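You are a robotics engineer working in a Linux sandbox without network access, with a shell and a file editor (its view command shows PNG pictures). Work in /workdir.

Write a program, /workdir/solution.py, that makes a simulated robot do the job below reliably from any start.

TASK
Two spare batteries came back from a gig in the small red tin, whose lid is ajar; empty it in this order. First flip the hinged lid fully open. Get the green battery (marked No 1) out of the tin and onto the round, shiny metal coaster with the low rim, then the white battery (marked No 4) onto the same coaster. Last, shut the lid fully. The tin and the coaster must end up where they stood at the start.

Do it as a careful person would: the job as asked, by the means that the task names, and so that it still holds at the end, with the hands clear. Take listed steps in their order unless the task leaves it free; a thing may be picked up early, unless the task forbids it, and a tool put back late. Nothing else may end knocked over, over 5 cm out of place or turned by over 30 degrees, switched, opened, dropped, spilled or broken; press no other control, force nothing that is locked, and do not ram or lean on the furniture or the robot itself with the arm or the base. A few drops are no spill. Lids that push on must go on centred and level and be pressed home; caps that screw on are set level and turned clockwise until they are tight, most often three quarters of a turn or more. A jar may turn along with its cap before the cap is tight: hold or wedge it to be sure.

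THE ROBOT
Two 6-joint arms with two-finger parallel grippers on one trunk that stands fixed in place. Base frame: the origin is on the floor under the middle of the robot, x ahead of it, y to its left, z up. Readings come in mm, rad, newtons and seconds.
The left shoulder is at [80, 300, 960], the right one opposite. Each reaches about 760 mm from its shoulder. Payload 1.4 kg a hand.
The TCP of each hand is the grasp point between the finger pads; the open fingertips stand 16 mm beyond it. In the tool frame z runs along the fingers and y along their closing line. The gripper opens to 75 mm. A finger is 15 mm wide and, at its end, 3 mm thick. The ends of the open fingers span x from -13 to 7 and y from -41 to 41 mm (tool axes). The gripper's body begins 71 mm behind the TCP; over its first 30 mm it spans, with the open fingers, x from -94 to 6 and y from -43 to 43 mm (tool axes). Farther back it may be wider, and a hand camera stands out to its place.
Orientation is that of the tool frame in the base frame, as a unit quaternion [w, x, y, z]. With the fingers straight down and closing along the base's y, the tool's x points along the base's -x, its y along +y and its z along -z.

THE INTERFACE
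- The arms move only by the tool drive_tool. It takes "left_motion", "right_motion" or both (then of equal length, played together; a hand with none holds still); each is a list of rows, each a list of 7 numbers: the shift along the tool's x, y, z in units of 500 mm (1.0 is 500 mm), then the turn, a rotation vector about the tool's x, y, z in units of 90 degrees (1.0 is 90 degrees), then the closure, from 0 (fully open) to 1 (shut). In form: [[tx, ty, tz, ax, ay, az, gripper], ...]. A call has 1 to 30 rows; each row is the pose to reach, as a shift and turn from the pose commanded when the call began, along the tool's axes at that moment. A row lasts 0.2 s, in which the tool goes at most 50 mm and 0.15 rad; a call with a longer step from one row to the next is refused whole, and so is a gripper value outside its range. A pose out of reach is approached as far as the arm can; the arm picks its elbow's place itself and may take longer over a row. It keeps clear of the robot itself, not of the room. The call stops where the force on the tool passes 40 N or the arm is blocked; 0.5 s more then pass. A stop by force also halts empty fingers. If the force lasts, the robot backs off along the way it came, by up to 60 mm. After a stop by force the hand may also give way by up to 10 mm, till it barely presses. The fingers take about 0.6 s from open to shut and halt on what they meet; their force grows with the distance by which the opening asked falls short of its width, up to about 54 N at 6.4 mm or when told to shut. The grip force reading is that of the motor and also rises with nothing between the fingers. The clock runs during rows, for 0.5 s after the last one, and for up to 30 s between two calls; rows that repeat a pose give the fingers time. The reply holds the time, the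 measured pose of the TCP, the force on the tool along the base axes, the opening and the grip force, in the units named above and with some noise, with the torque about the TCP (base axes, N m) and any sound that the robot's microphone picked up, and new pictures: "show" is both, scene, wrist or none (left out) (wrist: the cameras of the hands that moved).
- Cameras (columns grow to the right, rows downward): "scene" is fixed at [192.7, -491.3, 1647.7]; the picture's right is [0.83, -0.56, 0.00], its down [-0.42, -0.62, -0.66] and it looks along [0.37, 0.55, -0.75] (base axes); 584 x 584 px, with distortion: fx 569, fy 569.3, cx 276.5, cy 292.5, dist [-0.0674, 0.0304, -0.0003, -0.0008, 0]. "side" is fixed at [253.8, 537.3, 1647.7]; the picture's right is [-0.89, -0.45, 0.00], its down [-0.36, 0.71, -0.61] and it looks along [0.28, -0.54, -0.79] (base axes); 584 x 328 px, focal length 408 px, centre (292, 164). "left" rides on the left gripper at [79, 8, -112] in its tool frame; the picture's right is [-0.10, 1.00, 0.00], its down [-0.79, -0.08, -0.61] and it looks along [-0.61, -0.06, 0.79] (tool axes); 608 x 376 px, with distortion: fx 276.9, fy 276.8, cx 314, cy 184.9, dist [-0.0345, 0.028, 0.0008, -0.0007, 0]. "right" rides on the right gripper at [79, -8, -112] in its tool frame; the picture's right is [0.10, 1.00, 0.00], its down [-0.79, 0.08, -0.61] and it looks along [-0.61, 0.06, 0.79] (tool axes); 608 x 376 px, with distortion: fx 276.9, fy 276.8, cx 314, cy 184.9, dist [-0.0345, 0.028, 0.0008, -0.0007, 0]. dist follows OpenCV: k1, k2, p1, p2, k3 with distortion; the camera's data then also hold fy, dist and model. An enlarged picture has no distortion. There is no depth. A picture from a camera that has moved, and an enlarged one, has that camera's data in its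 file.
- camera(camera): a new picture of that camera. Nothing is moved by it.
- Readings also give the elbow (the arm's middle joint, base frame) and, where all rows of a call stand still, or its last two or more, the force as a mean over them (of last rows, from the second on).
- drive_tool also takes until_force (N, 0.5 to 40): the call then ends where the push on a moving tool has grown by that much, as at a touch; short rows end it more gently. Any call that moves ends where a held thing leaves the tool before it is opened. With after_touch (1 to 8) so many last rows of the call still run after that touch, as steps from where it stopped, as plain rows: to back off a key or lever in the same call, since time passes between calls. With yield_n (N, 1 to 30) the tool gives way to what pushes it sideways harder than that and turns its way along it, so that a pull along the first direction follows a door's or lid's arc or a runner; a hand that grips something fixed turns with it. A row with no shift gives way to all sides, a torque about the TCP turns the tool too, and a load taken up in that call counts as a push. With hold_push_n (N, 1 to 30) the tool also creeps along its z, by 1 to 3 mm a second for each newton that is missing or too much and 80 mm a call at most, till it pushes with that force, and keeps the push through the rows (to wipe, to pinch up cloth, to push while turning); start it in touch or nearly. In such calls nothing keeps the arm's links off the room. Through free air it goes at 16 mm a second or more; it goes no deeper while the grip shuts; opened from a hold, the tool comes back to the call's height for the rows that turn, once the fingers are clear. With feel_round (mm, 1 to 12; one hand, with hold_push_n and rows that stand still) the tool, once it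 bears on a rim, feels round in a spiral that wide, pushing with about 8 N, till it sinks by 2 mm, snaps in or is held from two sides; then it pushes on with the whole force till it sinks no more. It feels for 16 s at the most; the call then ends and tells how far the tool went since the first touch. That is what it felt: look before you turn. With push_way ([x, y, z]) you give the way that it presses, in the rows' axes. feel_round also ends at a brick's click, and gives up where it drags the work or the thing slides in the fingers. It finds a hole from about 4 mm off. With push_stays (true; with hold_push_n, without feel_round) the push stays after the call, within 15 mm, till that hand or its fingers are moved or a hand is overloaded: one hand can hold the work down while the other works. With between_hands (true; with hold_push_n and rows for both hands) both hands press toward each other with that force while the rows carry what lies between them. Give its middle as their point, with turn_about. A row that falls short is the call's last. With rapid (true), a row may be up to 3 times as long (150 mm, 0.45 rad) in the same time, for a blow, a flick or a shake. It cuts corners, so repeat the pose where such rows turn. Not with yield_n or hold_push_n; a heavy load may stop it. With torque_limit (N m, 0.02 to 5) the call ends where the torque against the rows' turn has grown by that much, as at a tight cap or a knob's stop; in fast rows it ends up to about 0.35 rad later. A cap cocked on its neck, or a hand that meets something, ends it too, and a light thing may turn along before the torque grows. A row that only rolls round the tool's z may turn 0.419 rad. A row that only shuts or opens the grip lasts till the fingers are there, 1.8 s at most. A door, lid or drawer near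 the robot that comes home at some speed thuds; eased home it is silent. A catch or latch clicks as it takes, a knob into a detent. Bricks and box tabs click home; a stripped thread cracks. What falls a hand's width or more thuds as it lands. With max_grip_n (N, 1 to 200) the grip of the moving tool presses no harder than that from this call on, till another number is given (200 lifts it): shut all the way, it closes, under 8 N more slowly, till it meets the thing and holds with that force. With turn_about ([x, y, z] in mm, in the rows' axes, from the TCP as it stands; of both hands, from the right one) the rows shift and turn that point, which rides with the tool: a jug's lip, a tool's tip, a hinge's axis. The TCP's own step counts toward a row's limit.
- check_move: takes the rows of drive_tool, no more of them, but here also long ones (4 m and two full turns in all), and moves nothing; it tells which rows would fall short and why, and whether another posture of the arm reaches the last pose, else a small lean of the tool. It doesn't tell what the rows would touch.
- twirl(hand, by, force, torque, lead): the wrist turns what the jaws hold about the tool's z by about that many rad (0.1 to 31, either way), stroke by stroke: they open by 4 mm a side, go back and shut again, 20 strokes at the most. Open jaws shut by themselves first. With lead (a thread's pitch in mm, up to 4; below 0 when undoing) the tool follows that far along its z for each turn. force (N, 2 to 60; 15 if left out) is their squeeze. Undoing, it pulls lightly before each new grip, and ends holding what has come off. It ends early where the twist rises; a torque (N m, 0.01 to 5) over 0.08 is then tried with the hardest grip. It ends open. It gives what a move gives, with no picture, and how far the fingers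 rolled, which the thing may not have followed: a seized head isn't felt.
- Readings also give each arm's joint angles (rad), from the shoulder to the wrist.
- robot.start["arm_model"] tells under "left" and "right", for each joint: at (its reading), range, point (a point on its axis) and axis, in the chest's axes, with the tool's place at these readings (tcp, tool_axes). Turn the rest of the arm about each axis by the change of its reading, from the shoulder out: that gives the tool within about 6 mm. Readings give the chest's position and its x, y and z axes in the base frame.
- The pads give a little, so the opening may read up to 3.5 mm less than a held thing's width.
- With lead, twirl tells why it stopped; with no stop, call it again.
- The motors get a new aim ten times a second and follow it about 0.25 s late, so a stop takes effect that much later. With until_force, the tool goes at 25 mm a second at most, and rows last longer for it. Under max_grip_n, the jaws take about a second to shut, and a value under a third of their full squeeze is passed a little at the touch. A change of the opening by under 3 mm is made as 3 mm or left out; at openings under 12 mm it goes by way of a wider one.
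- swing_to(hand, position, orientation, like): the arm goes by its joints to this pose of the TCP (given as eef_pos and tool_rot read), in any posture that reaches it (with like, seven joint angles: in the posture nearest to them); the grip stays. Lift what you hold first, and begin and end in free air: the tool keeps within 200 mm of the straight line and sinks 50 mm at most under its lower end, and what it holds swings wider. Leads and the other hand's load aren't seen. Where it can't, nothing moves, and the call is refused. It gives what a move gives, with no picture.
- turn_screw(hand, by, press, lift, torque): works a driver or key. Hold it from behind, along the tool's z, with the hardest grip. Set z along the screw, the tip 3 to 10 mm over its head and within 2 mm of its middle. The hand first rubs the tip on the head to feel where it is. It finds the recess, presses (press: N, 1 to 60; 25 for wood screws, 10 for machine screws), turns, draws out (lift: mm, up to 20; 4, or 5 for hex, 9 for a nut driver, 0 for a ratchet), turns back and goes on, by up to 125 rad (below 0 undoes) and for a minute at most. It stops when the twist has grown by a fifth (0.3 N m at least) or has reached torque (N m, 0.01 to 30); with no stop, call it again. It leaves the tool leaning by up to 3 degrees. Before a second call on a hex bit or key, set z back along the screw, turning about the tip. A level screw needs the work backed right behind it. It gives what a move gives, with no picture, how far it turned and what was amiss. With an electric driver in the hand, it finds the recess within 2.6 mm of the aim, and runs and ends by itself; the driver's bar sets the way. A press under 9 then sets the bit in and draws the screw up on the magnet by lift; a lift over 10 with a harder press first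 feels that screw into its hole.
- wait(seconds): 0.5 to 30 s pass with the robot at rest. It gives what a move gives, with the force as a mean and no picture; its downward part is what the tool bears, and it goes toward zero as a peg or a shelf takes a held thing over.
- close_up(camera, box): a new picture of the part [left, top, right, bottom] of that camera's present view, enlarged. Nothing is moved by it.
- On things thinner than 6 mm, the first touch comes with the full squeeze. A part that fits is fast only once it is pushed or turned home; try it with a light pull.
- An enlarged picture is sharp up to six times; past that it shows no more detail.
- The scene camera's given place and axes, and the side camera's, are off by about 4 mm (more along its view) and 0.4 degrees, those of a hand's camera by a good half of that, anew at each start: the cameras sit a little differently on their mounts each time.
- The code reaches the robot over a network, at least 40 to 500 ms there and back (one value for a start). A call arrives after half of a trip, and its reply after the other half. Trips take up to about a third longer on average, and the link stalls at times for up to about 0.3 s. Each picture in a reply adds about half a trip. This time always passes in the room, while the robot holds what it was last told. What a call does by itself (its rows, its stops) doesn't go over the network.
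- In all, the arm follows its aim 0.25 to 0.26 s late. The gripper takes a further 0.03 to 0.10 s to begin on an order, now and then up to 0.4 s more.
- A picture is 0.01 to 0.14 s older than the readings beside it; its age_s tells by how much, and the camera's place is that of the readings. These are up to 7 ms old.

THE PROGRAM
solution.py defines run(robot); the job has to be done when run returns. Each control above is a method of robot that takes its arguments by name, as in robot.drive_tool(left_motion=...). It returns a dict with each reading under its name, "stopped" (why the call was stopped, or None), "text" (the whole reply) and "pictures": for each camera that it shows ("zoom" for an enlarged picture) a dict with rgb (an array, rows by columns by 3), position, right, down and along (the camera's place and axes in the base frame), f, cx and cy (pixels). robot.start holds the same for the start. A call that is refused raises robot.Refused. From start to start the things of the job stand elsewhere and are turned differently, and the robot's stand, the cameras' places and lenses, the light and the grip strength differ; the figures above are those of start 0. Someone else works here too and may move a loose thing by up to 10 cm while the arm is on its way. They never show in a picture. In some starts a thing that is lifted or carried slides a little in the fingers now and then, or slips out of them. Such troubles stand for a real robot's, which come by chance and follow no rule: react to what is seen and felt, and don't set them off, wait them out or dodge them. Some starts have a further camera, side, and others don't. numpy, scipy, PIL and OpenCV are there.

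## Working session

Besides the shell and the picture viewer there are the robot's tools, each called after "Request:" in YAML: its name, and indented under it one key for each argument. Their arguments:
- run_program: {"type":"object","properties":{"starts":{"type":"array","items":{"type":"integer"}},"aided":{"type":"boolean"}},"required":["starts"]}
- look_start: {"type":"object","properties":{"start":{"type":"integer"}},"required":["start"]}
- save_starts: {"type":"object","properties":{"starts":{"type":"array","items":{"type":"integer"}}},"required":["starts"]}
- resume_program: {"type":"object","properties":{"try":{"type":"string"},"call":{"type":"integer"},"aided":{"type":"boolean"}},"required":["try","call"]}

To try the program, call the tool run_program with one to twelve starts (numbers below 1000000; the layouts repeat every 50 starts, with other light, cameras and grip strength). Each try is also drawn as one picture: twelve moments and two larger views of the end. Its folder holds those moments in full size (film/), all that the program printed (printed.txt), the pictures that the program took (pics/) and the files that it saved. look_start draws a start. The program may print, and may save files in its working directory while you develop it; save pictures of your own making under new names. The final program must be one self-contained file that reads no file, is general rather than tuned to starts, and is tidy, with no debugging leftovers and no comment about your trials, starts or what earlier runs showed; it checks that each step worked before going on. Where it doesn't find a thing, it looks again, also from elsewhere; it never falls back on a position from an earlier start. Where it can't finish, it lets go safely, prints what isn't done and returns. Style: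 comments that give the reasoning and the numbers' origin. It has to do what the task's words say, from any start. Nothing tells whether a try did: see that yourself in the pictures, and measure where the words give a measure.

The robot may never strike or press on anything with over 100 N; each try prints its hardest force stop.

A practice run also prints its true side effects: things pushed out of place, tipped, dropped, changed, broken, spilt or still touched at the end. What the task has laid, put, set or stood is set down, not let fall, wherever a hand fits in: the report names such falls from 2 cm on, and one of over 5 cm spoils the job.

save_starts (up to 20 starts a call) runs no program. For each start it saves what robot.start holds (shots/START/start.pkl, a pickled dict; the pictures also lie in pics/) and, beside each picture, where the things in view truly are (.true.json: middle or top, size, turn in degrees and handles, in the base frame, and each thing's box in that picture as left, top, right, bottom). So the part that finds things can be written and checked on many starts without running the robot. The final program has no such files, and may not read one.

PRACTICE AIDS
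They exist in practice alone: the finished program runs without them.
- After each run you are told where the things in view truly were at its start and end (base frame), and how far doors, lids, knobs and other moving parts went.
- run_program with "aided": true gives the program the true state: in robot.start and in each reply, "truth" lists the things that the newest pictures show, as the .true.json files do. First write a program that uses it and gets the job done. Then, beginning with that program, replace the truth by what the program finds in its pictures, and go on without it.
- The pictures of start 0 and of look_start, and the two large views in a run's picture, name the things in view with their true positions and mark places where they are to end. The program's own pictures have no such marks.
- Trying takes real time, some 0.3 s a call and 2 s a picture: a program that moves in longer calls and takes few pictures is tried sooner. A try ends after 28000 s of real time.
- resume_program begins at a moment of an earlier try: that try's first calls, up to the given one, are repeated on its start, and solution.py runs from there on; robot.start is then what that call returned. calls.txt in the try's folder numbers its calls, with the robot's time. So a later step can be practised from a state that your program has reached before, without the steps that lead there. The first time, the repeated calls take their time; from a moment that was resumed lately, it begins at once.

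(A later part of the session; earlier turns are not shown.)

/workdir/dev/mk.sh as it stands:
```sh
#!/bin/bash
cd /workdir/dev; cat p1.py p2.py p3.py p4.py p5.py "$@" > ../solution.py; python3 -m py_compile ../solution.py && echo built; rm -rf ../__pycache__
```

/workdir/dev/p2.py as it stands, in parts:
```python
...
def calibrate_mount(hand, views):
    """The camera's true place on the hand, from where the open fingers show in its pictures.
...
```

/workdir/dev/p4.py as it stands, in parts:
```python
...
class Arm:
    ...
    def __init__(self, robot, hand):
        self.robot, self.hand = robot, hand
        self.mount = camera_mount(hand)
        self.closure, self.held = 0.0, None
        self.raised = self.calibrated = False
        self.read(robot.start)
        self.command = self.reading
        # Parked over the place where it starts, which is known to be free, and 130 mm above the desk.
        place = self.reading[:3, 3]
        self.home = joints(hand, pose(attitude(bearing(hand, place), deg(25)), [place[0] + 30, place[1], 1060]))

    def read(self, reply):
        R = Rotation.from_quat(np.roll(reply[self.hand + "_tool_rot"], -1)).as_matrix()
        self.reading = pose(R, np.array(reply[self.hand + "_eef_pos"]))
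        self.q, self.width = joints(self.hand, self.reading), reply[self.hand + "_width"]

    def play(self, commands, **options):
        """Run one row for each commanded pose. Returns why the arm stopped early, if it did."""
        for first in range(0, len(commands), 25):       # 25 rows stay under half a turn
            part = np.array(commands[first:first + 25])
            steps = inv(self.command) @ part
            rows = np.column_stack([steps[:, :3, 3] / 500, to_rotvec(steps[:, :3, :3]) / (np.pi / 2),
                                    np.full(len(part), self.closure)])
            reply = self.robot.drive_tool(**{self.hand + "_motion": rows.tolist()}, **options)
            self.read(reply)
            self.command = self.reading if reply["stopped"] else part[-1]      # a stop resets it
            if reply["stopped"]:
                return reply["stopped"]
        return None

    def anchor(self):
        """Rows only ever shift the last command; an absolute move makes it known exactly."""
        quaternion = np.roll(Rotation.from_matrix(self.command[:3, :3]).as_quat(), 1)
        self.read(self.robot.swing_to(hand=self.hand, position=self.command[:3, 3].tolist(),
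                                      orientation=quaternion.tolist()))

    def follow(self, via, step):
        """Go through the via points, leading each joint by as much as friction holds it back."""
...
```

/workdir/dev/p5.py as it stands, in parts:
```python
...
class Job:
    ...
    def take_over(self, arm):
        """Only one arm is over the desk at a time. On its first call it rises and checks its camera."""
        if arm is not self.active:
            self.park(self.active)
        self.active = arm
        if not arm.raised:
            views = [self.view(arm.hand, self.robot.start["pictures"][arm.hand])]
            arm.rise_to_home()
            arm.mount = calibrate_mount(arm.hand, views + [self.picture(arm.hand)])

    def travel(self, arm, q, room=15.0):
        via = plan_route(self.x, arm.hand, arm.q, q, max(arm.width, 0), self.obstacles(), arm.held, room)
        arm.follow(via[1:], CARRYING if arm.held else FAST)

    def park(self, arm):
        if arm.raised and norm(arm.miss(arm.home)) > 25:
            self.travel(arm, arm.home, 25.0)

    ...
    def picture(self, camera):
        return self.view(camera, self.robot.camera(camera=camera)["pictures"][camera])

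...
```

Request:
resume_program:
  try: "046_start402"
  call: 160

```text
start 402: the program ran to its end; ended at 422 s after 17 calls; force stops 0; side effects: none; picture: runs/048_start402/film.png
truly, at the start (base frame, mm): pick tin lid middle [621.0, 101.0, 971.0], turned to 29.6 degrees (shut 0.0, open 115.0); rechargeable battery middle [608.0, 110.0, 942.0], turned -90.0 degrees; metal coaster middle [760.0, -3.0, 937.0], turned 48.0 degrees; rechargeable battery middle [633.0, 89.0, 942.0], turned -90.0 degrees; clear key middle [620.0, 369.0, 946.0], slid to -0.0 (shut 0.0, open 2.0); keypad full stop key middle [620.0, 388.0, 946.0], slid to -0.0 (shut 0.0, open 2.0); keypad zero key middle [620.0, 416.0, 946.0], slid to -0.0 (shut 0.0, open 2.0); keypad enter key middle [640.0, 369.0, 947.0], slid to -0.0 (shut 0.0, open 2.0); keypad three key middle [640.0, 388.0, 947.0], slid to -0.0 (shut 0.0, open 2.0); keypad two key middle [640.0, 406.0, 947.0], slid to -0.0 (shut 0.0, open 2.0); right arrow key middle [620.0, 449.0, 946.0], slid to -0.0 (shut 0.0, open 2.0); keypad equals key middle [661.0, 369.0, 948.0], slid to -0.0 (shut 0.0, open 2.0); keypad one key middle [640.0, 425.0, 947.0], slid to -0.0 (shut 0.0, open 2.0); keypad six key middle [661.0, 388.0, 948.0], slid to -0.0 (shut 0.0, open 2.0); keypad five key middle [661.0, 406.0, 948.0], slid to -0.0 (shut 0.0, open 2.0); mouse pad middle [685.0, -301.0, 934.0], turned -90.0 degrees
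truly, at the end (base frame, mm): pick tin lid middle [650.0, 136.0, 987.0], turned to 114.4 degrees (shut 0.0, open 115.0); rechargeable battery middle [739.0, -18.0, 948.0], turned -72.0 degrees; metal coaster middle [760.0, -3.0, 937.0], turned 48.0 degrees; rechargeable battery middle [728.0, 6.0, 948.0], turned 75.0 degrees; desk mat middle [682.0, 113.0, 932.0], turned -90.0 degrees; pick tin middle [620.0, 100.0, 943.0], turned -40.0 degrees; desk middle [873.0, 84.0, 889.0], slid to 0.1 (shut 0.0, open 170.0); tablet middle [889.0, 109.0, 1091.0], turned -90.0 degrees; speaker key middle [904.0, -138.0, 973.0], slid to -0.0 (shut 0.0, open 2.0); small speaker middle [928.0, -140.0, 965.0], turned -94.0 degrees; mouse pad middle [685.0, -301.0, 934.0], turned -90.0 degrees; earbud case middle [886.0, -194.0, 1058.0], turned -90.0 degrees; earbud case lid middle [888.0, -188.0, 1098.0], turned to -0.0 degrees (shut 0.0, open 95.0); stylus middle [914.0, 118.0, 1194.0], turned -90.0 degrees; desk shelf middle [1002.0, 98.0, 1036.0], turned -90.0 degrees; mouse middle [750.0, -423.0, 958.0], turned -90.0 degrees
truly, parts that move: pick tin lid turns from 0 (shut) to 115 (open) degrees: 29.6 at the start, 29.6 to 114.4 on the way, 114.4 at the end; clear key slides from 0 (shut) to 2 (open) mm: -0 at the start, -0 to -0 on the way, -0 at the end; keypad full stop key slides from 0 (shut) to 2 (open) mm: -0 at the start, -0 to -0 on the way, -0 at the end; keypad zero key slides from 0 (shut) to 2 (open) mm: -0 at the start, -0 to -0 on the way, -0 at the end; keypad enter key slides from 0 (shut) to 2 (open) mm: -0 at the start, -0 to -0 on the way, -0 at the end; keypad three key slides from 0 (shut) to 2 (open) mm: -0 at the start, -0 to -0 on the way, -0 at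 the end; keypad two key slides from 0 (shut) to 2 (open) mm: -0 at the start, -0 to -0 on the way, -0 at the end; right arrow key slides from 0 (shut) to 2 (open) mm: -0 at the start, -0 to -0 on the way, -0 at the end
0.85 0.47355 at [698.7, 6.1, 1016.6] [0.417, 1.066, 0.0, 0.506, 0.435, 1.698, 0.782] F [-8.4, 2.8, -2.3] [-0.55   0.911 -1.542]
0.93 0.44338999999999995 at [699.3, 6.5, 1016.4] [0.417, 1.084, 0.0, 0.468, 0.461, 1.696, 0.782] F [-10.2, 3.9, -2.3] [ 0.162  1.052 -1.527]
1.0 0.417 at [699.9, 6.8, 1016.2] [0.415, 1.075, 0.0, 0.489, 0.445, 1.695, 0.785] F [-8.8, 3.1, -1.8] [ 0.627  1.365 -1.62 ]
1.0 0.417 at [701.4, 7.6, 1016.2] [0.414, 1.103, 0.0, 0.431, 0.476, 1.695, 0.785] F [-7.0, 3.3, -0.8] [-0.873  0.565 -1.42 ]
1.02 0.40946 at [698.0, 7.7, 1006.2] [0.415, 1.101, 0.0, 0.452, 0.489, 1.698, 0.785] F [-23.7, 10.0, -5.8] [ 1.117  1.419 -2.18 ]
```

```bash
cd /workdir/dev; mkdir -p old/v6; cp p?.py old/v6/; python3 - <<'EOF'
s=open('p4.py').read()
s=s.replace("        self.raised = self.calibrated = False\n","        self.raised = self.anchored = self.calibrated = False\n")
s=s.replace('''            self.command = self.reading if reply["stopped"] else part[-1]      # a stop resets it
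            if reply["stopped"]:
                return reply["stopped"]
        return None
''','''            if reply["stopped"]:
                # A stop resets the command, but as the hand then gives way, it is only known to about 10 mm.
                self.command, self.anchored = self.reading, False
                return reply["stopped"]
            self.command = part[-1]
        return None
''')
s=s.replace('''                                      orientation=quaternion.tolist()))
''','''                                      orientation=quaternion.tolist()))
        self.anchored = True
''')
open('p4.py','w').write(s)
s=open('p5.py').read()
s=s.replace('''            arm.mount = calibrate_mount(arm.hand, views + [self.picture(arm.hand)])
''','''            arm.mount = calibrate_mount(arm.hand, views + [self.picture(arm.hand)])
        elif not arm.anchored:
            self.park(arm)
            arm.anchor()
''')
open('p5.py','w').write(s)
EOF
diff old/v6/p4.py p4.py; diff old/v6/p5.py p5.py; sed -n 260,400p p1.py
```

```text
19c19
<         self.raised = self.calibrated = False
---
>         self.raised = self.anchored = self.calibrated = False
40d39
<             self.command = self.reading if reply["stopped"] else part[-1]      # a stop resets it
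41a41,42
>                 # A stop resets the command, but as the hand then gives way, it is only known to about 10 mm.
>                 self.command, self.anchored = self.reading, False
42a44
>             self.command = part[-1]
49a52
>         self.anchored = True
45a46,48
>         elif not arm.anchored:
>             self.park(arm)
>             arm.anchor()

    def __init__(self, centre, axis):
        self.centre, self.axis = centre, axis

    def moved(self, T):
        return Battery(T[:3, :3] @ self.centre + T[:3, 3], T[:3, :3] @ self.axis)

    def frame(self):
        """For a battery that lies flat: x along it, z up."""
        return pose(turn(2, np.arctan2(self.axis[1], self.axis[0])), self.centre)

    def balls(self):
        # Balls out to 4 mm from the ends cover the square shoulders well enough.
        along = np.linspace(4 - CELL_HALF, CELL_HALF - 4, 11)[:, None]
        return with_radius(self.centre + along * self.axis, CELL_RADIUS)

    def hull(self):
        side = unit(np.cross(self.axis, [0.1, 0.1, 1]))
        axes = np.array([side, np.cross(self.axis, side), self.axis])
        return self.centre + np.vstack([circle(CELL_RADIUS, end, 8) for end in (-CELL_HALF, CELL_HALF)]) @ axes

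    def distance(self, points):
        along = np.clip((points - self.centre) @ self.axis, 4 - CELL_HALF, CELL_HALF - 4)
        return norm(points - self.centre - along[..., None] * self.axis) - CELL_RADIUS


# ------------------------------------------------------------------------- the estimate
# One state vector: for each arm six joint offsets and a shift and turn of its base; for
# each fixed camera a shift and turn; the tin's x, y, yaw and lid angle; the coaster's x, y;
# the desk's height; and the x, y at which the tin and the coaster stood at the start.

ERRORS = {"left": np.arange(0, 12), "right": np.arange(12, 24),
          "scene": np.arange(24, 30), "side": np.arange(30, 36)}
TIN, YAW, LID, COASTER, DESK = np.arange(36, 38), 38, 39, np.arange(40, 42), 42
FIRST_TIN, FIRST_COASTER = np.arange(43, 45), np.arange(45, 47)
# Spreads as found by comparing readings with pictures; the wrist joints err most.
ARM_SPREAD = np.r_[deg([0.5, 0.5, 0.7, 2.5, 1.5, 2.0]), [4.0] * 3, deg([0.4] * 3)]
CAMERA_SPREAD = np.r_[[4.0] * 3, deg([0.4] * 3)]
# Backlash and flexing, which change from one posture to the next.
ARM_DRIFT = np.r_[deg([0.15, 0.1, 0.1, 0.2, 0.2, 0.2]), [0.5] * 3, [0.0] * 3]


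def tin_frame(x):
    return pose(turn(2, x[YAW]), np.r_[x[TIN], x[DESK]])


def coaster_centre(x):
    return np.r_[x[COASTER], x[DESK]]


def frame_of(x, place):
    """The frame that whatever lies in the tin, on the coaster or on the mat moves along with."""
    if place == "tin":
        return tin_frame(x)
    return pose(np.eye(3), coaster_centre(x) if place == "coaster" else x[DESK] * UP)


def way_back(x, thing):
    """From where the tin or the coaster stands to where it stood at the start."""
    return np.r_[x[FIRST_TIN] - x[TIN] if thing == "tin" else x[FIRST_COASTER] - x[COASTER], 0.0]


def in_tin(x, points):
    return (np.abs((points[..., :2] - x[TIN]) @ turn(2, x[YAW])[:2, :2]) < TIN_BOX[1, :2]).all(-1)


def on_coaster(x, points, margin=0.0):
    return norm(points[..., :2] - x[COASTER]) < COASTER_RADIUS + margin


def place_of(x, point):
    return "tin" if in_tin(x, point) else "coaster" if on_coaster(x, point) else "mat"


def floor_under(x, points, margin=0.0):
    return x[DESK] + TIN_FLOOR * in_tin(x, points) + COASTER_TOP * on_coaster(x, points, margin)


def true_pose(x, hand, q):
    """Where the tool really is when the joints read q."""
    error = x[ERRORS[hand]]
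    return nudge(error[6:], arm_base(hand)) @ forward(hand, q + error[:6])


def linearised(function, x, active):
    """A function's value at the state x, and its slopes along the active parts of the state."""
    value = function(x)
    J = np.zeros((len(value), len(x)))
    for i in active:
        J[:, i] = (function(x + 1e-5 * (np.arange(len(x)) == i)) - value) / 1e-5
    return value, J


class Estimate:
    """The state x with its covariance P. Methods return a new estimate."""

    def __init__(self, x, P):
        self.x, self.P = x, P

    @staticmethod
    def initial():
        spread = np.r_[ARM_SPREAD, ARM_SPREAD, CAMERA_SPREAD, CAMERA_SPREAD, 100, 100, 1, 1, 100, 100, 8, [1] * 4]
        return Estimate(np.zeros(len(spread)), np.diag(spread**2)).with_values([LID, DESK], [LID_AJAR, DESK_HEIGHT])

    def loosened(self, index, spread):
        P = self.P.copy()
        P[index, index] += np.square(spread)
        return Estimate(self.x, P)

    def with_values(self, index, values):
        x = self.x.copy()
        x[index] = values
        return Estimate(x, self.P)

    def with_first_places(self):
        """Note where the things stand now. Being part of the state, the note gains from later corrections."""
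        A, notes = np.eye(len(self.x)), [*FIRST_TIN, *FIRST_COASTER]
        A[notes] = A[[*TIN, *COASTER]]
        return Estimate(A @ self.x, A @ self.P @ A.T).loosened(notes, 0.01)

    def surprise(self, later):
        """By how many standard deviations, all told, a later estimate differs from this one."""
        change = later.x - self.x
        return np.sqrt(change @ np.linalg.solve(self.P, change))

    def updated(self, misfit, around, active, noise, weight=1.0, cutoff=np.inf):
        """Kalman update that drives misfit(x) to zero, linearised at the state `around`.

        Misfits beyond the cutoff lose weight (Cauchy), so stray edges do little harm.
        """
        r, J = linearised(misfit, around, active)
        x, prior = around, inv(self.P)
        for k in range(6):
            w = weight / noise**2 / (1 + ((r + J @ (x - around)) * (2 + k) / cutoff)**2)
            P = inv(prior + J.T @ (J * w[:, None]))
            x = self.x - P @ J.T @ (w * (r + J @ (self.x - around)))
        return Estimate(x, (P + P.T) / 2)
```

```bash
cd /workdir/dev; cat p2.py
```

```text
# ------------------------------------------------------------------------------- vision

class View:
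    """A picture without distortion, and its camera's pose as a function of the state."""

    def __init__(self, camera, picture, place):
        self.camera, self.place = camera, place
        self.f, self.centre = picture["f"], np.array([picture["cx"], picture["cy"]])
        rgb = np.ascontiguousarray(picture["rgb"])
        if "dist" in picture:
            ideal = np.array([[self.f, 0, self.centre[0]], [0, self.f, self.centre[1]], [0, 0, 1]])
            real = ideal.copy()
            real[1, 1] = picture["fy"]
            rgb = cv2.undistort(rgb, real, np.array(picture["dist"], float), None, ideal)
        self.rgb = cv2.GaussianBlur(rgb.astype(np.float32), (0, 0), 0.8)
        self.free = np.zeros(rgb.shape[:2], np.uint8)      # 1 where the picture can be used
        self.free[3:-3, 3:-3] = 1

    def pixels(self, local):
        return self.centre + self.f * local[..., :2] / np.maximum(local[..., 2:], 1.0)

    def project(self, x, points):
        return self.pixels(carry(inv(self.place(x)), points))

    def rays(self, x, uv):
        """The camera's place and the directions through the pixels, in the base frame."""
        C = self.place(x)
        return C[:3, 3], np.concatenate([(uv - self.centre) / self.f, np.ones_like(uv[..., :1])], -1) @ C[:3, :3].T

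    def scale(self, x, point):
        """Pixels to the mm at a point."""
        return self.f / max(carry(inv(self.place(x)), point[None])[0, 2], 50.0)

    def usable(self, uv):
        return sample(self.free, uv) > 0

    def without(self, bodies):
        """The view less what some convex bodies (corners in the camera's frame) cover, and 2 mm around them."""
        view = copy.copy(self)
        view.free = self.free.copy()
        for body in bodies:
            outline = cv2.convexHull(np.clip(self.pixels(body), -1e4, 1e4).astype(np.int32))
            cv2.fillConvexPoly(view.free, outline, 0)
            cv2.polylines(view.free, [outline], True, 0, 1 + int(4 * self.f / max(body[:, 2].max(), 100)))
        return view


def sample(image, uv):
    """The image at any array of pixel places; zero outside it."""
    flat = uv.reshape(-1, 2).astype(np.float32)
    rows = np.pad(flat, ((0, -len(flat) % 256 + 256), (0, 0))).reshape(-1, 256, 2)
    values = cv2.remap(image, rows, None, cv2.INTER_LINEAR).reshape(-1, *image.shape[2:])
    return values[:len(flat)].reshape(uv.shape[:-1] + image.shape[2:])


def redness(rgb):
    """0 to 1 whatever the brightness. R - 2G + B is near zero for grey and for orange wood."""
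    return np.tanh(np.maximum(rgb @ np.float32([1, -2, 1]), 0) / (rgb.sum(-1) + 15) / 0.2)


def gradients(rgb):
    """Relative change of each colour along the columns and the rows."""
    log = np.log(rgb + 20)
    return cv2.Sobel(log, -1, 1, 0) / 8, cv2.Sobel(log, -1, 0, 1) / 8


def calibrate_mount(hand, views):
    """The camera's true place on the hand, from where the open fingers show in its pictures.

    The mount is off by some 2 mm, which is most of the play in the grasp. The fingers stay
    put while the background changes, so their edges add up over the pictures.
    """
    # The straight parts of a finger's outline (ends in the tool frame, number of points).
    edges = [((6.5, 40.4, 14), (6.5, 44.7, -10), 14), ((6.5, 46.7, -16), (6.5, 59.6, -46), 14),
             ((-8.5, 37.8, 14), (-50, 39.8, -35), 16), ((5.8, 38.3, 16), (5.8, 40.7, 16), 3)]
    mount = camera_mount(hand)
    lines = [carry(inv(mount), np.linspace(a, b, n) * [1, side, 1]) for a, b, n in edges for side in (-1, 1)]
    slopes = [gradients(view.rgb) for view in views]
    best = np.zeros(3)
    for step in (0.6, 0.15):
        across = np.arange(-10, 11) * step
        shifts = best + np.stack(grid(across, across, np.arange(-4, 5) * 3 * step), 1)
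        score = 0
        for (view, (du, dv)), points in itertools.product(zip(views, slopes), lines):
            tu, tv = unit(view.pixels(points[-1]) - view.pixels(points[0])).astype(np.float32)
            score += sample(np.sqrt(norm(du * tv - dv * tu)), view.pixels(points - shifts[:, None])).sum(1)
        best = shifts[score.argmax()]
    return mount @ pose(np.eye(3), best)


def top_view(view, x, height, step=2.0):
    """The picture laid flat on a level plane over the part of the desk that is in reach."""
    xs, ys = np.arange(300, 960, step), np.arange(-450, 450, step)
    places = np.stack(grid(xs, ys, [x[DESK] + height]), 1).reshape(len(xs), len(ys), 3)
    uv = view.project(x, places)
    return sample(view.rgb, uv), view.usable(uv), places


def peaks(score, places, count, apart):
    """The best places of a score map as (score, x and y), at least `apart` mm from each other."""
    score, found = score.copy(), []
    for _ in range(count):
        best = np.unravel_index(score.argmax(), score.shape)
        found.append((float(score[best]), places[best][:2]))
        score[norm(places - places[best]) < apart] = -np.inf
    return found


def tin_candidates(view, x):
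    """Red patches of the tin's size with a surround that is not red (unlike the floor)."""
    rgb, seen, places = top_view(view, x, 20.0)
    red = redness(rgb) * seen
    # The surround is the band from 70 to 100 mm out.
    surround = (cv2.blur(red, (100, 100)) - 0.49 * cv2.blur(red, (70, 70))) / 0.51
    score = cv2.GaussianBlur(red, (0, 0), 12) - 1.5 * surround
    return [peak for peak in peaks(score, places, 3, 80) if peak[0] > 0.12]


def coaster_candidates(view, x):
    """Places with an edge all around them at the coaster's radius."""
    rgb, seen, places = top_view(view, x, COASTER_TOP)
    du, dv = gradients(rgb)
    seen = cv2.erode(seen.astype(np.uint8), np.ones((3, 3)))
    score = np.zeros(seen.shape, np.float32)
    for out_x, out_y, _ in circle(1.0, 0, 32).astype(np.float32):
        across, along = norm(dv * out_x + du * out_y), norm(du * out_x - dv * out_y)
        edge = cv2.dilate(np.tanh(np.maximum(across - 2 * along, 0) / 0.1) * seen, np.ones((2, 2)))
        reach = (COASTER_RADIUS - 1) / 2.0
        score += cv2.warpAffine(edge, np.float32([[1, 0, -reach * out_y], [0, 1, -reach * out_x]]), edge.shape[::-1])
    return [peak for peak in peaks(score / 32, places, 3, 40) if peak[0] > 0.3]


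def hits_box(frame, box, origin, directions):
    """Whether each ray passes through a box that stands in the given frame."""
    back = inv(frame)
    start, ways = back[:3, :3] @ origin + back[:3, 3], directions @ back[:3, :3].T + 1e-12
    near, far = (box[0] - start) / ways, (box[1] - start) / ways
    return np.minimum(near, far).max(-1) < np.maximum(near, far).min(-1)


def tin_parts(x):
    tin = tin_frame(x)
    return [(tin, TIN_BOX)] + [(tin @ lid_frame(x[LID]), box) for box in LID_BOXES]


def shows_tin(view, x, uv):
    return np.any([hits_box(*part, *view.rays(x, uv)) for part in tin_parts(x)], axis=0)


def find_edges(view, uv, normals, reach, strength):
    """For each point the strongest edge within reach px along its normal, and how strong."""
    steps = np.arange(-reach - 1, reach + 1.1, 0.5)
    across = uv[:, None] + steps[:, None] * normals[:, None]
    tangents = normals[:, None, ::-1] * [1, -1]
    score = strength(sum(sample(view.rgb, across + k * tangents) for k in (-2, 0, 2)) / 3)
    steps, rows = steps[1:-1], np.arange(len(uv))
    best = np.clip((score * np.exp(-0.5 * (steps / (0.8 * reach))**2)).argmax(1), 1, len(steps) - 2)
    before, peak, after = (score[rows, best + k] for k in (-1, 0, 1))
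    between = np.clip(0.5 * (before - after) / np.minimum(before - 2 * peak + after, -1e-6), -1, 1)
    return uv + (steps[best] + 0.5 * between)[:, None] * normals, peak


def fit_outline(view, prior, x, active, outline, stages):
    """Pull a model's outline onto the picture's edges, searching less widely at each stage.

    outline(x) gives a function for the visible points' pixels and their outward normals.
    Returns the new estimate and its quality: the share of the points that lie on a clear edge.
    """
    for reach, strength in stages:
        pixels, normals = outline(x)
        if len(normals) < 25:
            return prior, 0.0
        found, peak = find_edges(view, pixels(x), normals, reach, strength)

        def misfit(state):
            return ((pixels(state) - found) * normals).sum(1)

        # Points of one edge share their error, so each counts as 2 px though it is sharper.
        fitted = prior.updated(misfit, x, active, 2.0, np.minimum(peak, 1), reach)
        x = fitted.x
    return fitted, float(np.mean((np.abs(misfit(x)) < 1.3) & (peak > 0.3)))


def colour_step(profile):
    return norm(profile[:, :-2] - profile[:, 2:]) / 8


def end_of_red(profile):
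    """For a wide search: the tin's light and dark faces are equally red, so only its outline counts."""
    red = redness(profile)
    return np.maximum(7.5 * (red[:, :-2] - red[:, 2:]) + 0.05 * colour_step(profile), 0)


def drop_in_red(profile):
    """For the last pixels: linear in the colours, so blur doesn't shift it. Glare has its colour step."""
    return np.maximum((profile[:, :-2] - profile[:, 2:]) @ [1, -2, 1], 0) / 8 + 0.15 * colour_step(profile)


TIN_EDGES = [box_edges(box, 3.0) for box in (TIN_BOX, *LID_BOXES)]
TIN_MIDDLE = np.array([[0.0, 0, 25]])


def tin_outline(view, x):
    """The points on the tin's edges that have tin on one side and background on the other."""
    def pixels(state, slide=0.0):
        return view.project(state, np.vstack([carry(frame, points + slide * ways) for (frame, _), (points, ways)
                                              in zip(tin_parts(state), TIN_EDGES)]))

    uv = pixels(x)
    normals = unit(pixels(x, 0.5) - uv)[:, ::-1] * [1, -1]
    mm = view.scale(x, tin_frame(x)[:3, 3])
    ahead, behind = (shows_tin(view, x, uv + k * mm * normals) for k in (0.05, -0.05))
    normals[ahead] *= -1
    keep = (ahead != behind) & ~shows_tin(view, x, uv + 1.3 * mm * normals) & view.usable(uv)
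    return (lambda state: pixels(state)[keep]), normals[keep]


def fit_tin(view, prior, yaws, lids):
    """Fit the tin, trying these yaws and lid angles first. Returns the estimate and its quality."""
    mm = view.scale(prior.x, tin_frame(prior.x)[:3, 3])
    shrink = max(1, round(1.2 * mm))
    # Glare can turn much of the lid white, so what is far brighter than the mat counts a little too.
    glare = 0.55 * np.clip(2 * view.rgb[..., 0] / (np.median(view.rgb[..., 0]) + 5) - 3, 0, 1)
    red = ((np.maximum(redness(view.rgb), glare) - 0.4) * view.free)[::shrink, ::shrink].astype(np.float32)
    slack = round(45 * mm / shrink)          # 45 mm covers the arm's worst error at this range
    starts = []
    for yaw, lid in zip(*grid(yaws, lids)):
        guess = prior.with_values([YAW, LID], [yaw, lid])
        shape = np.zeros(red.shape, np.float32)
        for frame, box in tin_parts(guess.x):
            uv = np.clip(view.project(guess.x, carry(frame, corners(*box))) / shrink, -1e4, 1e4)
            cv2.fillConvexPoly(shape, cv2.convexHull(np.round(uv).astype(np.int32)), 1.0)
        _, score, _, at = cv2.minMaxLoc(cv2.matchTemplate(np.pad(red, slack), shape, cv2.TM_CCORR))
        starts.append((score, guess, (np.array(at) - slack) * shrink))

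    def middle(state):
        return view.project(state, carry(tin_frame(state), TIN_MIDDLE))[0]

    active = [*ERRORS[view.camera], *TIN, YAW, LID, DESK]
    stages = [(max(3.0, k * mm), strength) for strength, reaches in
              ((end_of_red, (6, 6, 4, 3)), (drop_in_red, (3.5, 3.5, 2, 0, 0))) for k in reaches]
    best = prior, 0.0
    for _, guess, shift in sorted(starts, key=lambda s: -s[0])[:5]:
        goal = middle(guess.x) + shift
        start = guess.updated(lambda state: middle(state) - goal, guess.x, active, mm)
        fit = fit_outline(view, guess, start.x, active, lambda x: tin_outline(view, x), stages)
        best = max(best, fit, key=lambda f: f[1])
        if best[1] > 0.93:
            break
    return best


def coaster_outline(view, x):
    """The visible points of the rim's upper outer edge."""
    def pixels(state, radius=COASTER_RADIUS):
        return view.project(state, coaster_centre(state) + circle(radius, COASTER_TOP, 90))

    uv = pixels(x)
    normals = unit(np.roll(uv, -1, 0) - np.roll(uv, 1, 0))[:, ::-1] * [1, -1]
    normals *= np.sign((normals * (uv - uv.mean(0))).sum(1))[:, None]
    keep = view.usable(uv) & ~shows_tin(view, x, uv)
    return (lambda state: pixels(state)[keep]), normals[keep]


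def fit_coaster(view, prior):
    """Fit the coaster's rim near where it is expected. Returns the estimate and its quality."""
    x, active = prior.x, [*ERRORS[view.camera], *COASTER, DESK]
    mm = view.scale(x, coaster_centre(x))
    rim = circle(COASTER_RADIUS, COASTER_TOP, 60)

    def pixels(state):
        return view.project(state, coaster_centre(state) + rim).ravel()

    # Slide the rim over the picture in the three ways that it is least sure of, by up to 4 sigma or 45 mm.
    expected, J = linearised(pixels, x, active)
    variances, ways = np.linalg.eigh(J @ prior.P @ J.T / len(rim))
    reaches = np.minimum(4 * np.sqrt(variances[-3:]) / mm + [0, 5, 5], [3, 45, 45]) // 1.5
    slides = np.stack(grid(*(1.5 * mm * np.arange(-n, n + 1) for n in reaches)), 1) @ ways[:, -3:].T
    uv = (expected + slides * np.sqrt(len(rim))).reshape(len(slides), -1, 2)
    normals = unit(np.roll(uv, -1, 1) - np.roll(uv, 1, 1))[..., ::-1] * [1, -1]
    du, dv = (sample(g, uv) for g in gradients(cv2.GaussianBlur(view.rgb, (0, 0), 0.3 * mm)))
    across = norm(du * normals[..., :1] + dv * normals[..., 1:]) * mm
    best = prior, 0.0
    stages = [(max(3.0, k * mm), colour_step) for k in (3, 2.5, 2, 1.5, 1, 1)]
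    # The rim's inner edge and its foot are ellipses too, so the runners-up get a try.
    for k in np.argsort(-(np.tanh(across / 0.3) * view.usable(uv)).sum(1))[:4]:
        start = prior.updated(lambda state: pixels(state) - uv[k].ravel(), x, active, 3 * mm)
        fit = fit_outline(view, prior, start.x, active, lambda state: coaster_outline(view, state), stages)
        best = max(best, fit, key=lambda f: f[1])
        if best[1] > 0.93:
            break
    return best


def greenness(rgb):
    """0 to 1. The sleeve's G - R is a quarter of its brightness, that of grey things a few percent."""
    return np.clip((rgb[..., 1] - rgb[..., 0]) / (rgb.sum(-1) + 15) / 0.08 - 0.6, 0, 1)


def greyness(rgb):
    """0 to 1: no colour beyond a camera's cast. White is told from grey by its dark cap."""
    return np.clip(2.2 - np.ptp(rgb, axis=-1) / (rgb.max(-1) + 10) / 0.18, 0, 1)


PAINT = {"green": greenness, "white": greyness}
LEAST_SCORE = {"green": 0.42, "white": 0.6}         # the bright coaster itself can score 0.5 as white
SLEEVE_END = 16.2           # from the battery's middle; beyond it is the dark cap of the plus pole


def hidden_by_tin(view, x):
    """The pixels that show the tin's outside or its lid rather than what lies in it."""
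    height, width = view.free.shape
    uv = np.stack(grid(np.arange(0.5, width, 2), np.arange(0.5, height, 2)), 1)
    rays = view.rays(x, uv)
    body, *lid = (hits_box(*part, *rays) for part in tin_parts(x))
    mouth = np.array([[-43.5, -28.5, TIN_BOX[1, 2] - 0.1], [43.5, 28.5, TIN_BOX[1, 2]]])
    hidden = np.any(lid, 0) | body & ~hits_box(tin_frame(x), mouth, *rays)
    return cv2.resize(hidden.reshape(-1, (height + 1) // 2).T.astype(np.uint8), (width, height))


def battery_scores(view, x, layers, guesses, reach):
    """How well a battery at each guess (x, y, yaw) explains the picture, from 0 to 1.

    It needs its colour on the sleeve, an edge down both sides and at both ends, and a step to
    dark where the cap begins. Edges are taken between points `reach` mm to either side of them.
    """
    centres = np.column_stack([guesses[:, :2], floor_under(x, guesses) + CELL_RADIUS])
    axes, sight = turn(2, guesses[:, 2])[:, :, 0], unit(view.place(x)[:3, 3] - centres)
    across = unit(np.cross(axes, sight))
    frames = pose(np.stack([axes, across, np.cross(across, axes)], 2), centres)     # z faces the camera

    def look(along, sideways, depth=None):
        """The layers at points on the battery's near side, or else at a given z."""
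        along, sideways = grid(along, sideways)
        z = np.sqrt(np.maximum(CELL_RADIUS**2 - sideways**2, 0)) if depth is None else depth[:, None]
        points = carry(frames, np.stack([along, sideways, 0 * along], 1)) + z[..., None] * frames[:, None, :3, 2]
        values = sample(layers, view.project(x, points))
        return values[..., :3], values[..., 3], values[..., 4], values[..., 5]

    def mean(values, seen, unseen=0.5):
        # What can't be seen counts with a fifth of the weight.
        return (values * seen + 0.2 * unseen * (1 - seen)).sum(1) / (0.2 + 0.8 * seen).sum(1)

    def edge(inner, outer, unseen=0.5):
        step = norm(inner[0] - outer[0])
        return mean(0.8 * np.tanh(step / 0.35) + 0.2 * np.tanh(step / 1.5), inner[3] * outer[3], unseen)

    sleeve, band = np.linspace(3 - CELL_HALF, SLEEVE_END - 3, 7), [-3.5, 0, 3.5]
    shade, paint, _, seen = look(sleeve, [-4.5, 0, 4.5])
    colour = mean(paint, seen) * np.minimum(seen.mean(1) / 0.5, 1)
    # Between its letters the sleeve is equally bright all along, unlike a strip across the coaster's rim.
    level = (shade.min(-1) * (seen > 0.9)).reshape(-1, len(sleeve), 3).max(-1)
    patchy = np.tanh(((level.max(1, keepdims=True) - level) * (level > 0)).mean(1) / 0.3)
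    sides = [edge(*(look(sleeve, [side * (CELL_RADIUS + k * reach)]) for k in (-1, 1))) for side in (-1, 1)]
    (bright, _, _, a), (dark, _, _, b) = (look([SLEEVE_END + k * reach], band) for k in (-1, 1))
    _, _, tint, c = look([SLEEVE_END + 3], band)
    cap = mean(np.tanh(np.maximum((bright - dark)[..., 1], 0) / 0.6) * (1 - 0.8 * tint * c), a * b)
    # Where an end faces the camera, the outline is the far side of that face.
    rim = CELL_RADIUS * np.sign((axes * sight).sum(1))
    ends = [edge(*(look([end * (CELL_HALF + k * reach)], [-1, 1], -end * rim) for k in (-1, 1))) for end in (-1, 1)]
    # A shaded face looks much like the cap. A guess that mixes them up leaves the true cap beyond its bare end.
    beyond = [look([-CELL_HALF - 3, -CELL_HALF - 5], [sideways], rim) for sideways in (-10, 0, 10)]
    left_over = np.minimum(edge(*beyond[:2], 0), edge(*beyond[1:], 0))
    left_over[on_coaster(x, centres)] /= 2      # there it may be the rim
    inside = in_tin(x, carry(frames, corners([-CELL_HALF, -6, 0], [CELL_HALF, 6, 0])))
    through_wall = inside.any(1) & ~inside.all(1)
    shape = 0.24 * np.minimum(*sides) + 0.14 * sum(sides) + 0.3 * cap + 0.1 * sum(ends) - 0.2 * left_over
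    return colour * (shape - 0.3 * patchy) - 0.15 * through_wall


def find_battery(view, x, colour, around, radius, last=None):
    """The best battery of a colour lying within the radius of a point, and its score.

    `last` is how it lay when last known. Finding it there again takes less proof than elsewhere.
    """
    mm = view.scale(x, around)
    seen = view.free * (1 - hidden_by_tin(view, x))
    tint = redness(view.rgb)**6 + greenness(view.rgb)       # the cap is grey, but mirrors some of the tin's red
    layers = np.dstack([np.log(view.rgb + 20), PAINT[colour](view.rgb), tint, seen]).astype(np.float32)

    def scores(guesses, reach):
        parts = np.array_split(guesses, len(guesses) // 4000 + 1)
        score = np.concatenate([battery_scores(view, x, layers, part, reach) for part in parts])
        # On the dark mat the cap hardly shows; then it is taken to point the way it did before.
        return score + 0.03 * (turn(2, guesses[:, 2])[:, :, 0] @ last.axis - 1) if last else score

    def bonus(guesses):
        return 0.14 * (norm(guesses[..., :2] - last.centre[:2]) < 8) if last else 0.0

    # Only places with the right colour and some contrast nearby are worth trying at every yaw.
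    places = around[:2] + np.stack(grid(*[np.arange(-radius, radius + 1, 2.5)] * 2), 1)
    uv = view.project(x, np.column_stack([places, floor_under(x, places) + CELL_RADIUS]))
    green = cv2.GaussianBlur(layers[..., 1], (0, 0), mm)
    contrast = cv2.morphologyEx(green, cv2.MORPH_GRADIENT, np.ones([int(20 * mm)] * 2, np.uint8))
    painted = cv2.GaussianBlur(layers[..., 3] * seen, (0, 0), 2 * mm)
    places = places[(sample(painted, uv) > 0.5) & (sample(contrast, uv) > 0.2)]
    if not len(places):
        return None, 0.0
    k, yaw = grid(np.arange(len(places)), deg(np.arange(0, 360, 12)))
    guesses = np.column_stack([places[k], yaw])
    found = []
    for guess in guesses[np.argsort(-scores(guesses, 2.5) - bonus(guesses) / 2)[:16]]:
        for step, reach in ((1.0, 1.8), (0.4, 1.0)):
            near = guess + np.stack(grid(*[np.arange(-3, 4) * step] * 2, np.arange(-3, 4) * step * deg(2.5)), 1)
            score = scores(near, reach)
            guess = near[score.argmax()]
        found.append((guess, score.max()))
    # Only half of the bonus counts against rival guesses, so that a mistake is not kept up for ever.
    guess, score = max(found, key=lambda entry: entry[1] + bonus(entry[0]) / 2)
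    centre = np.r_[guess[:2], floor_under(x, guess) + CELL_RADIUS]
    return Battery(centre, turn(2, guess[2])[:, 0]), float(score + bonus(guess))
```

```bash
cd /workdir/dev; ./mk.sh dbg.py
```

```text
built
```

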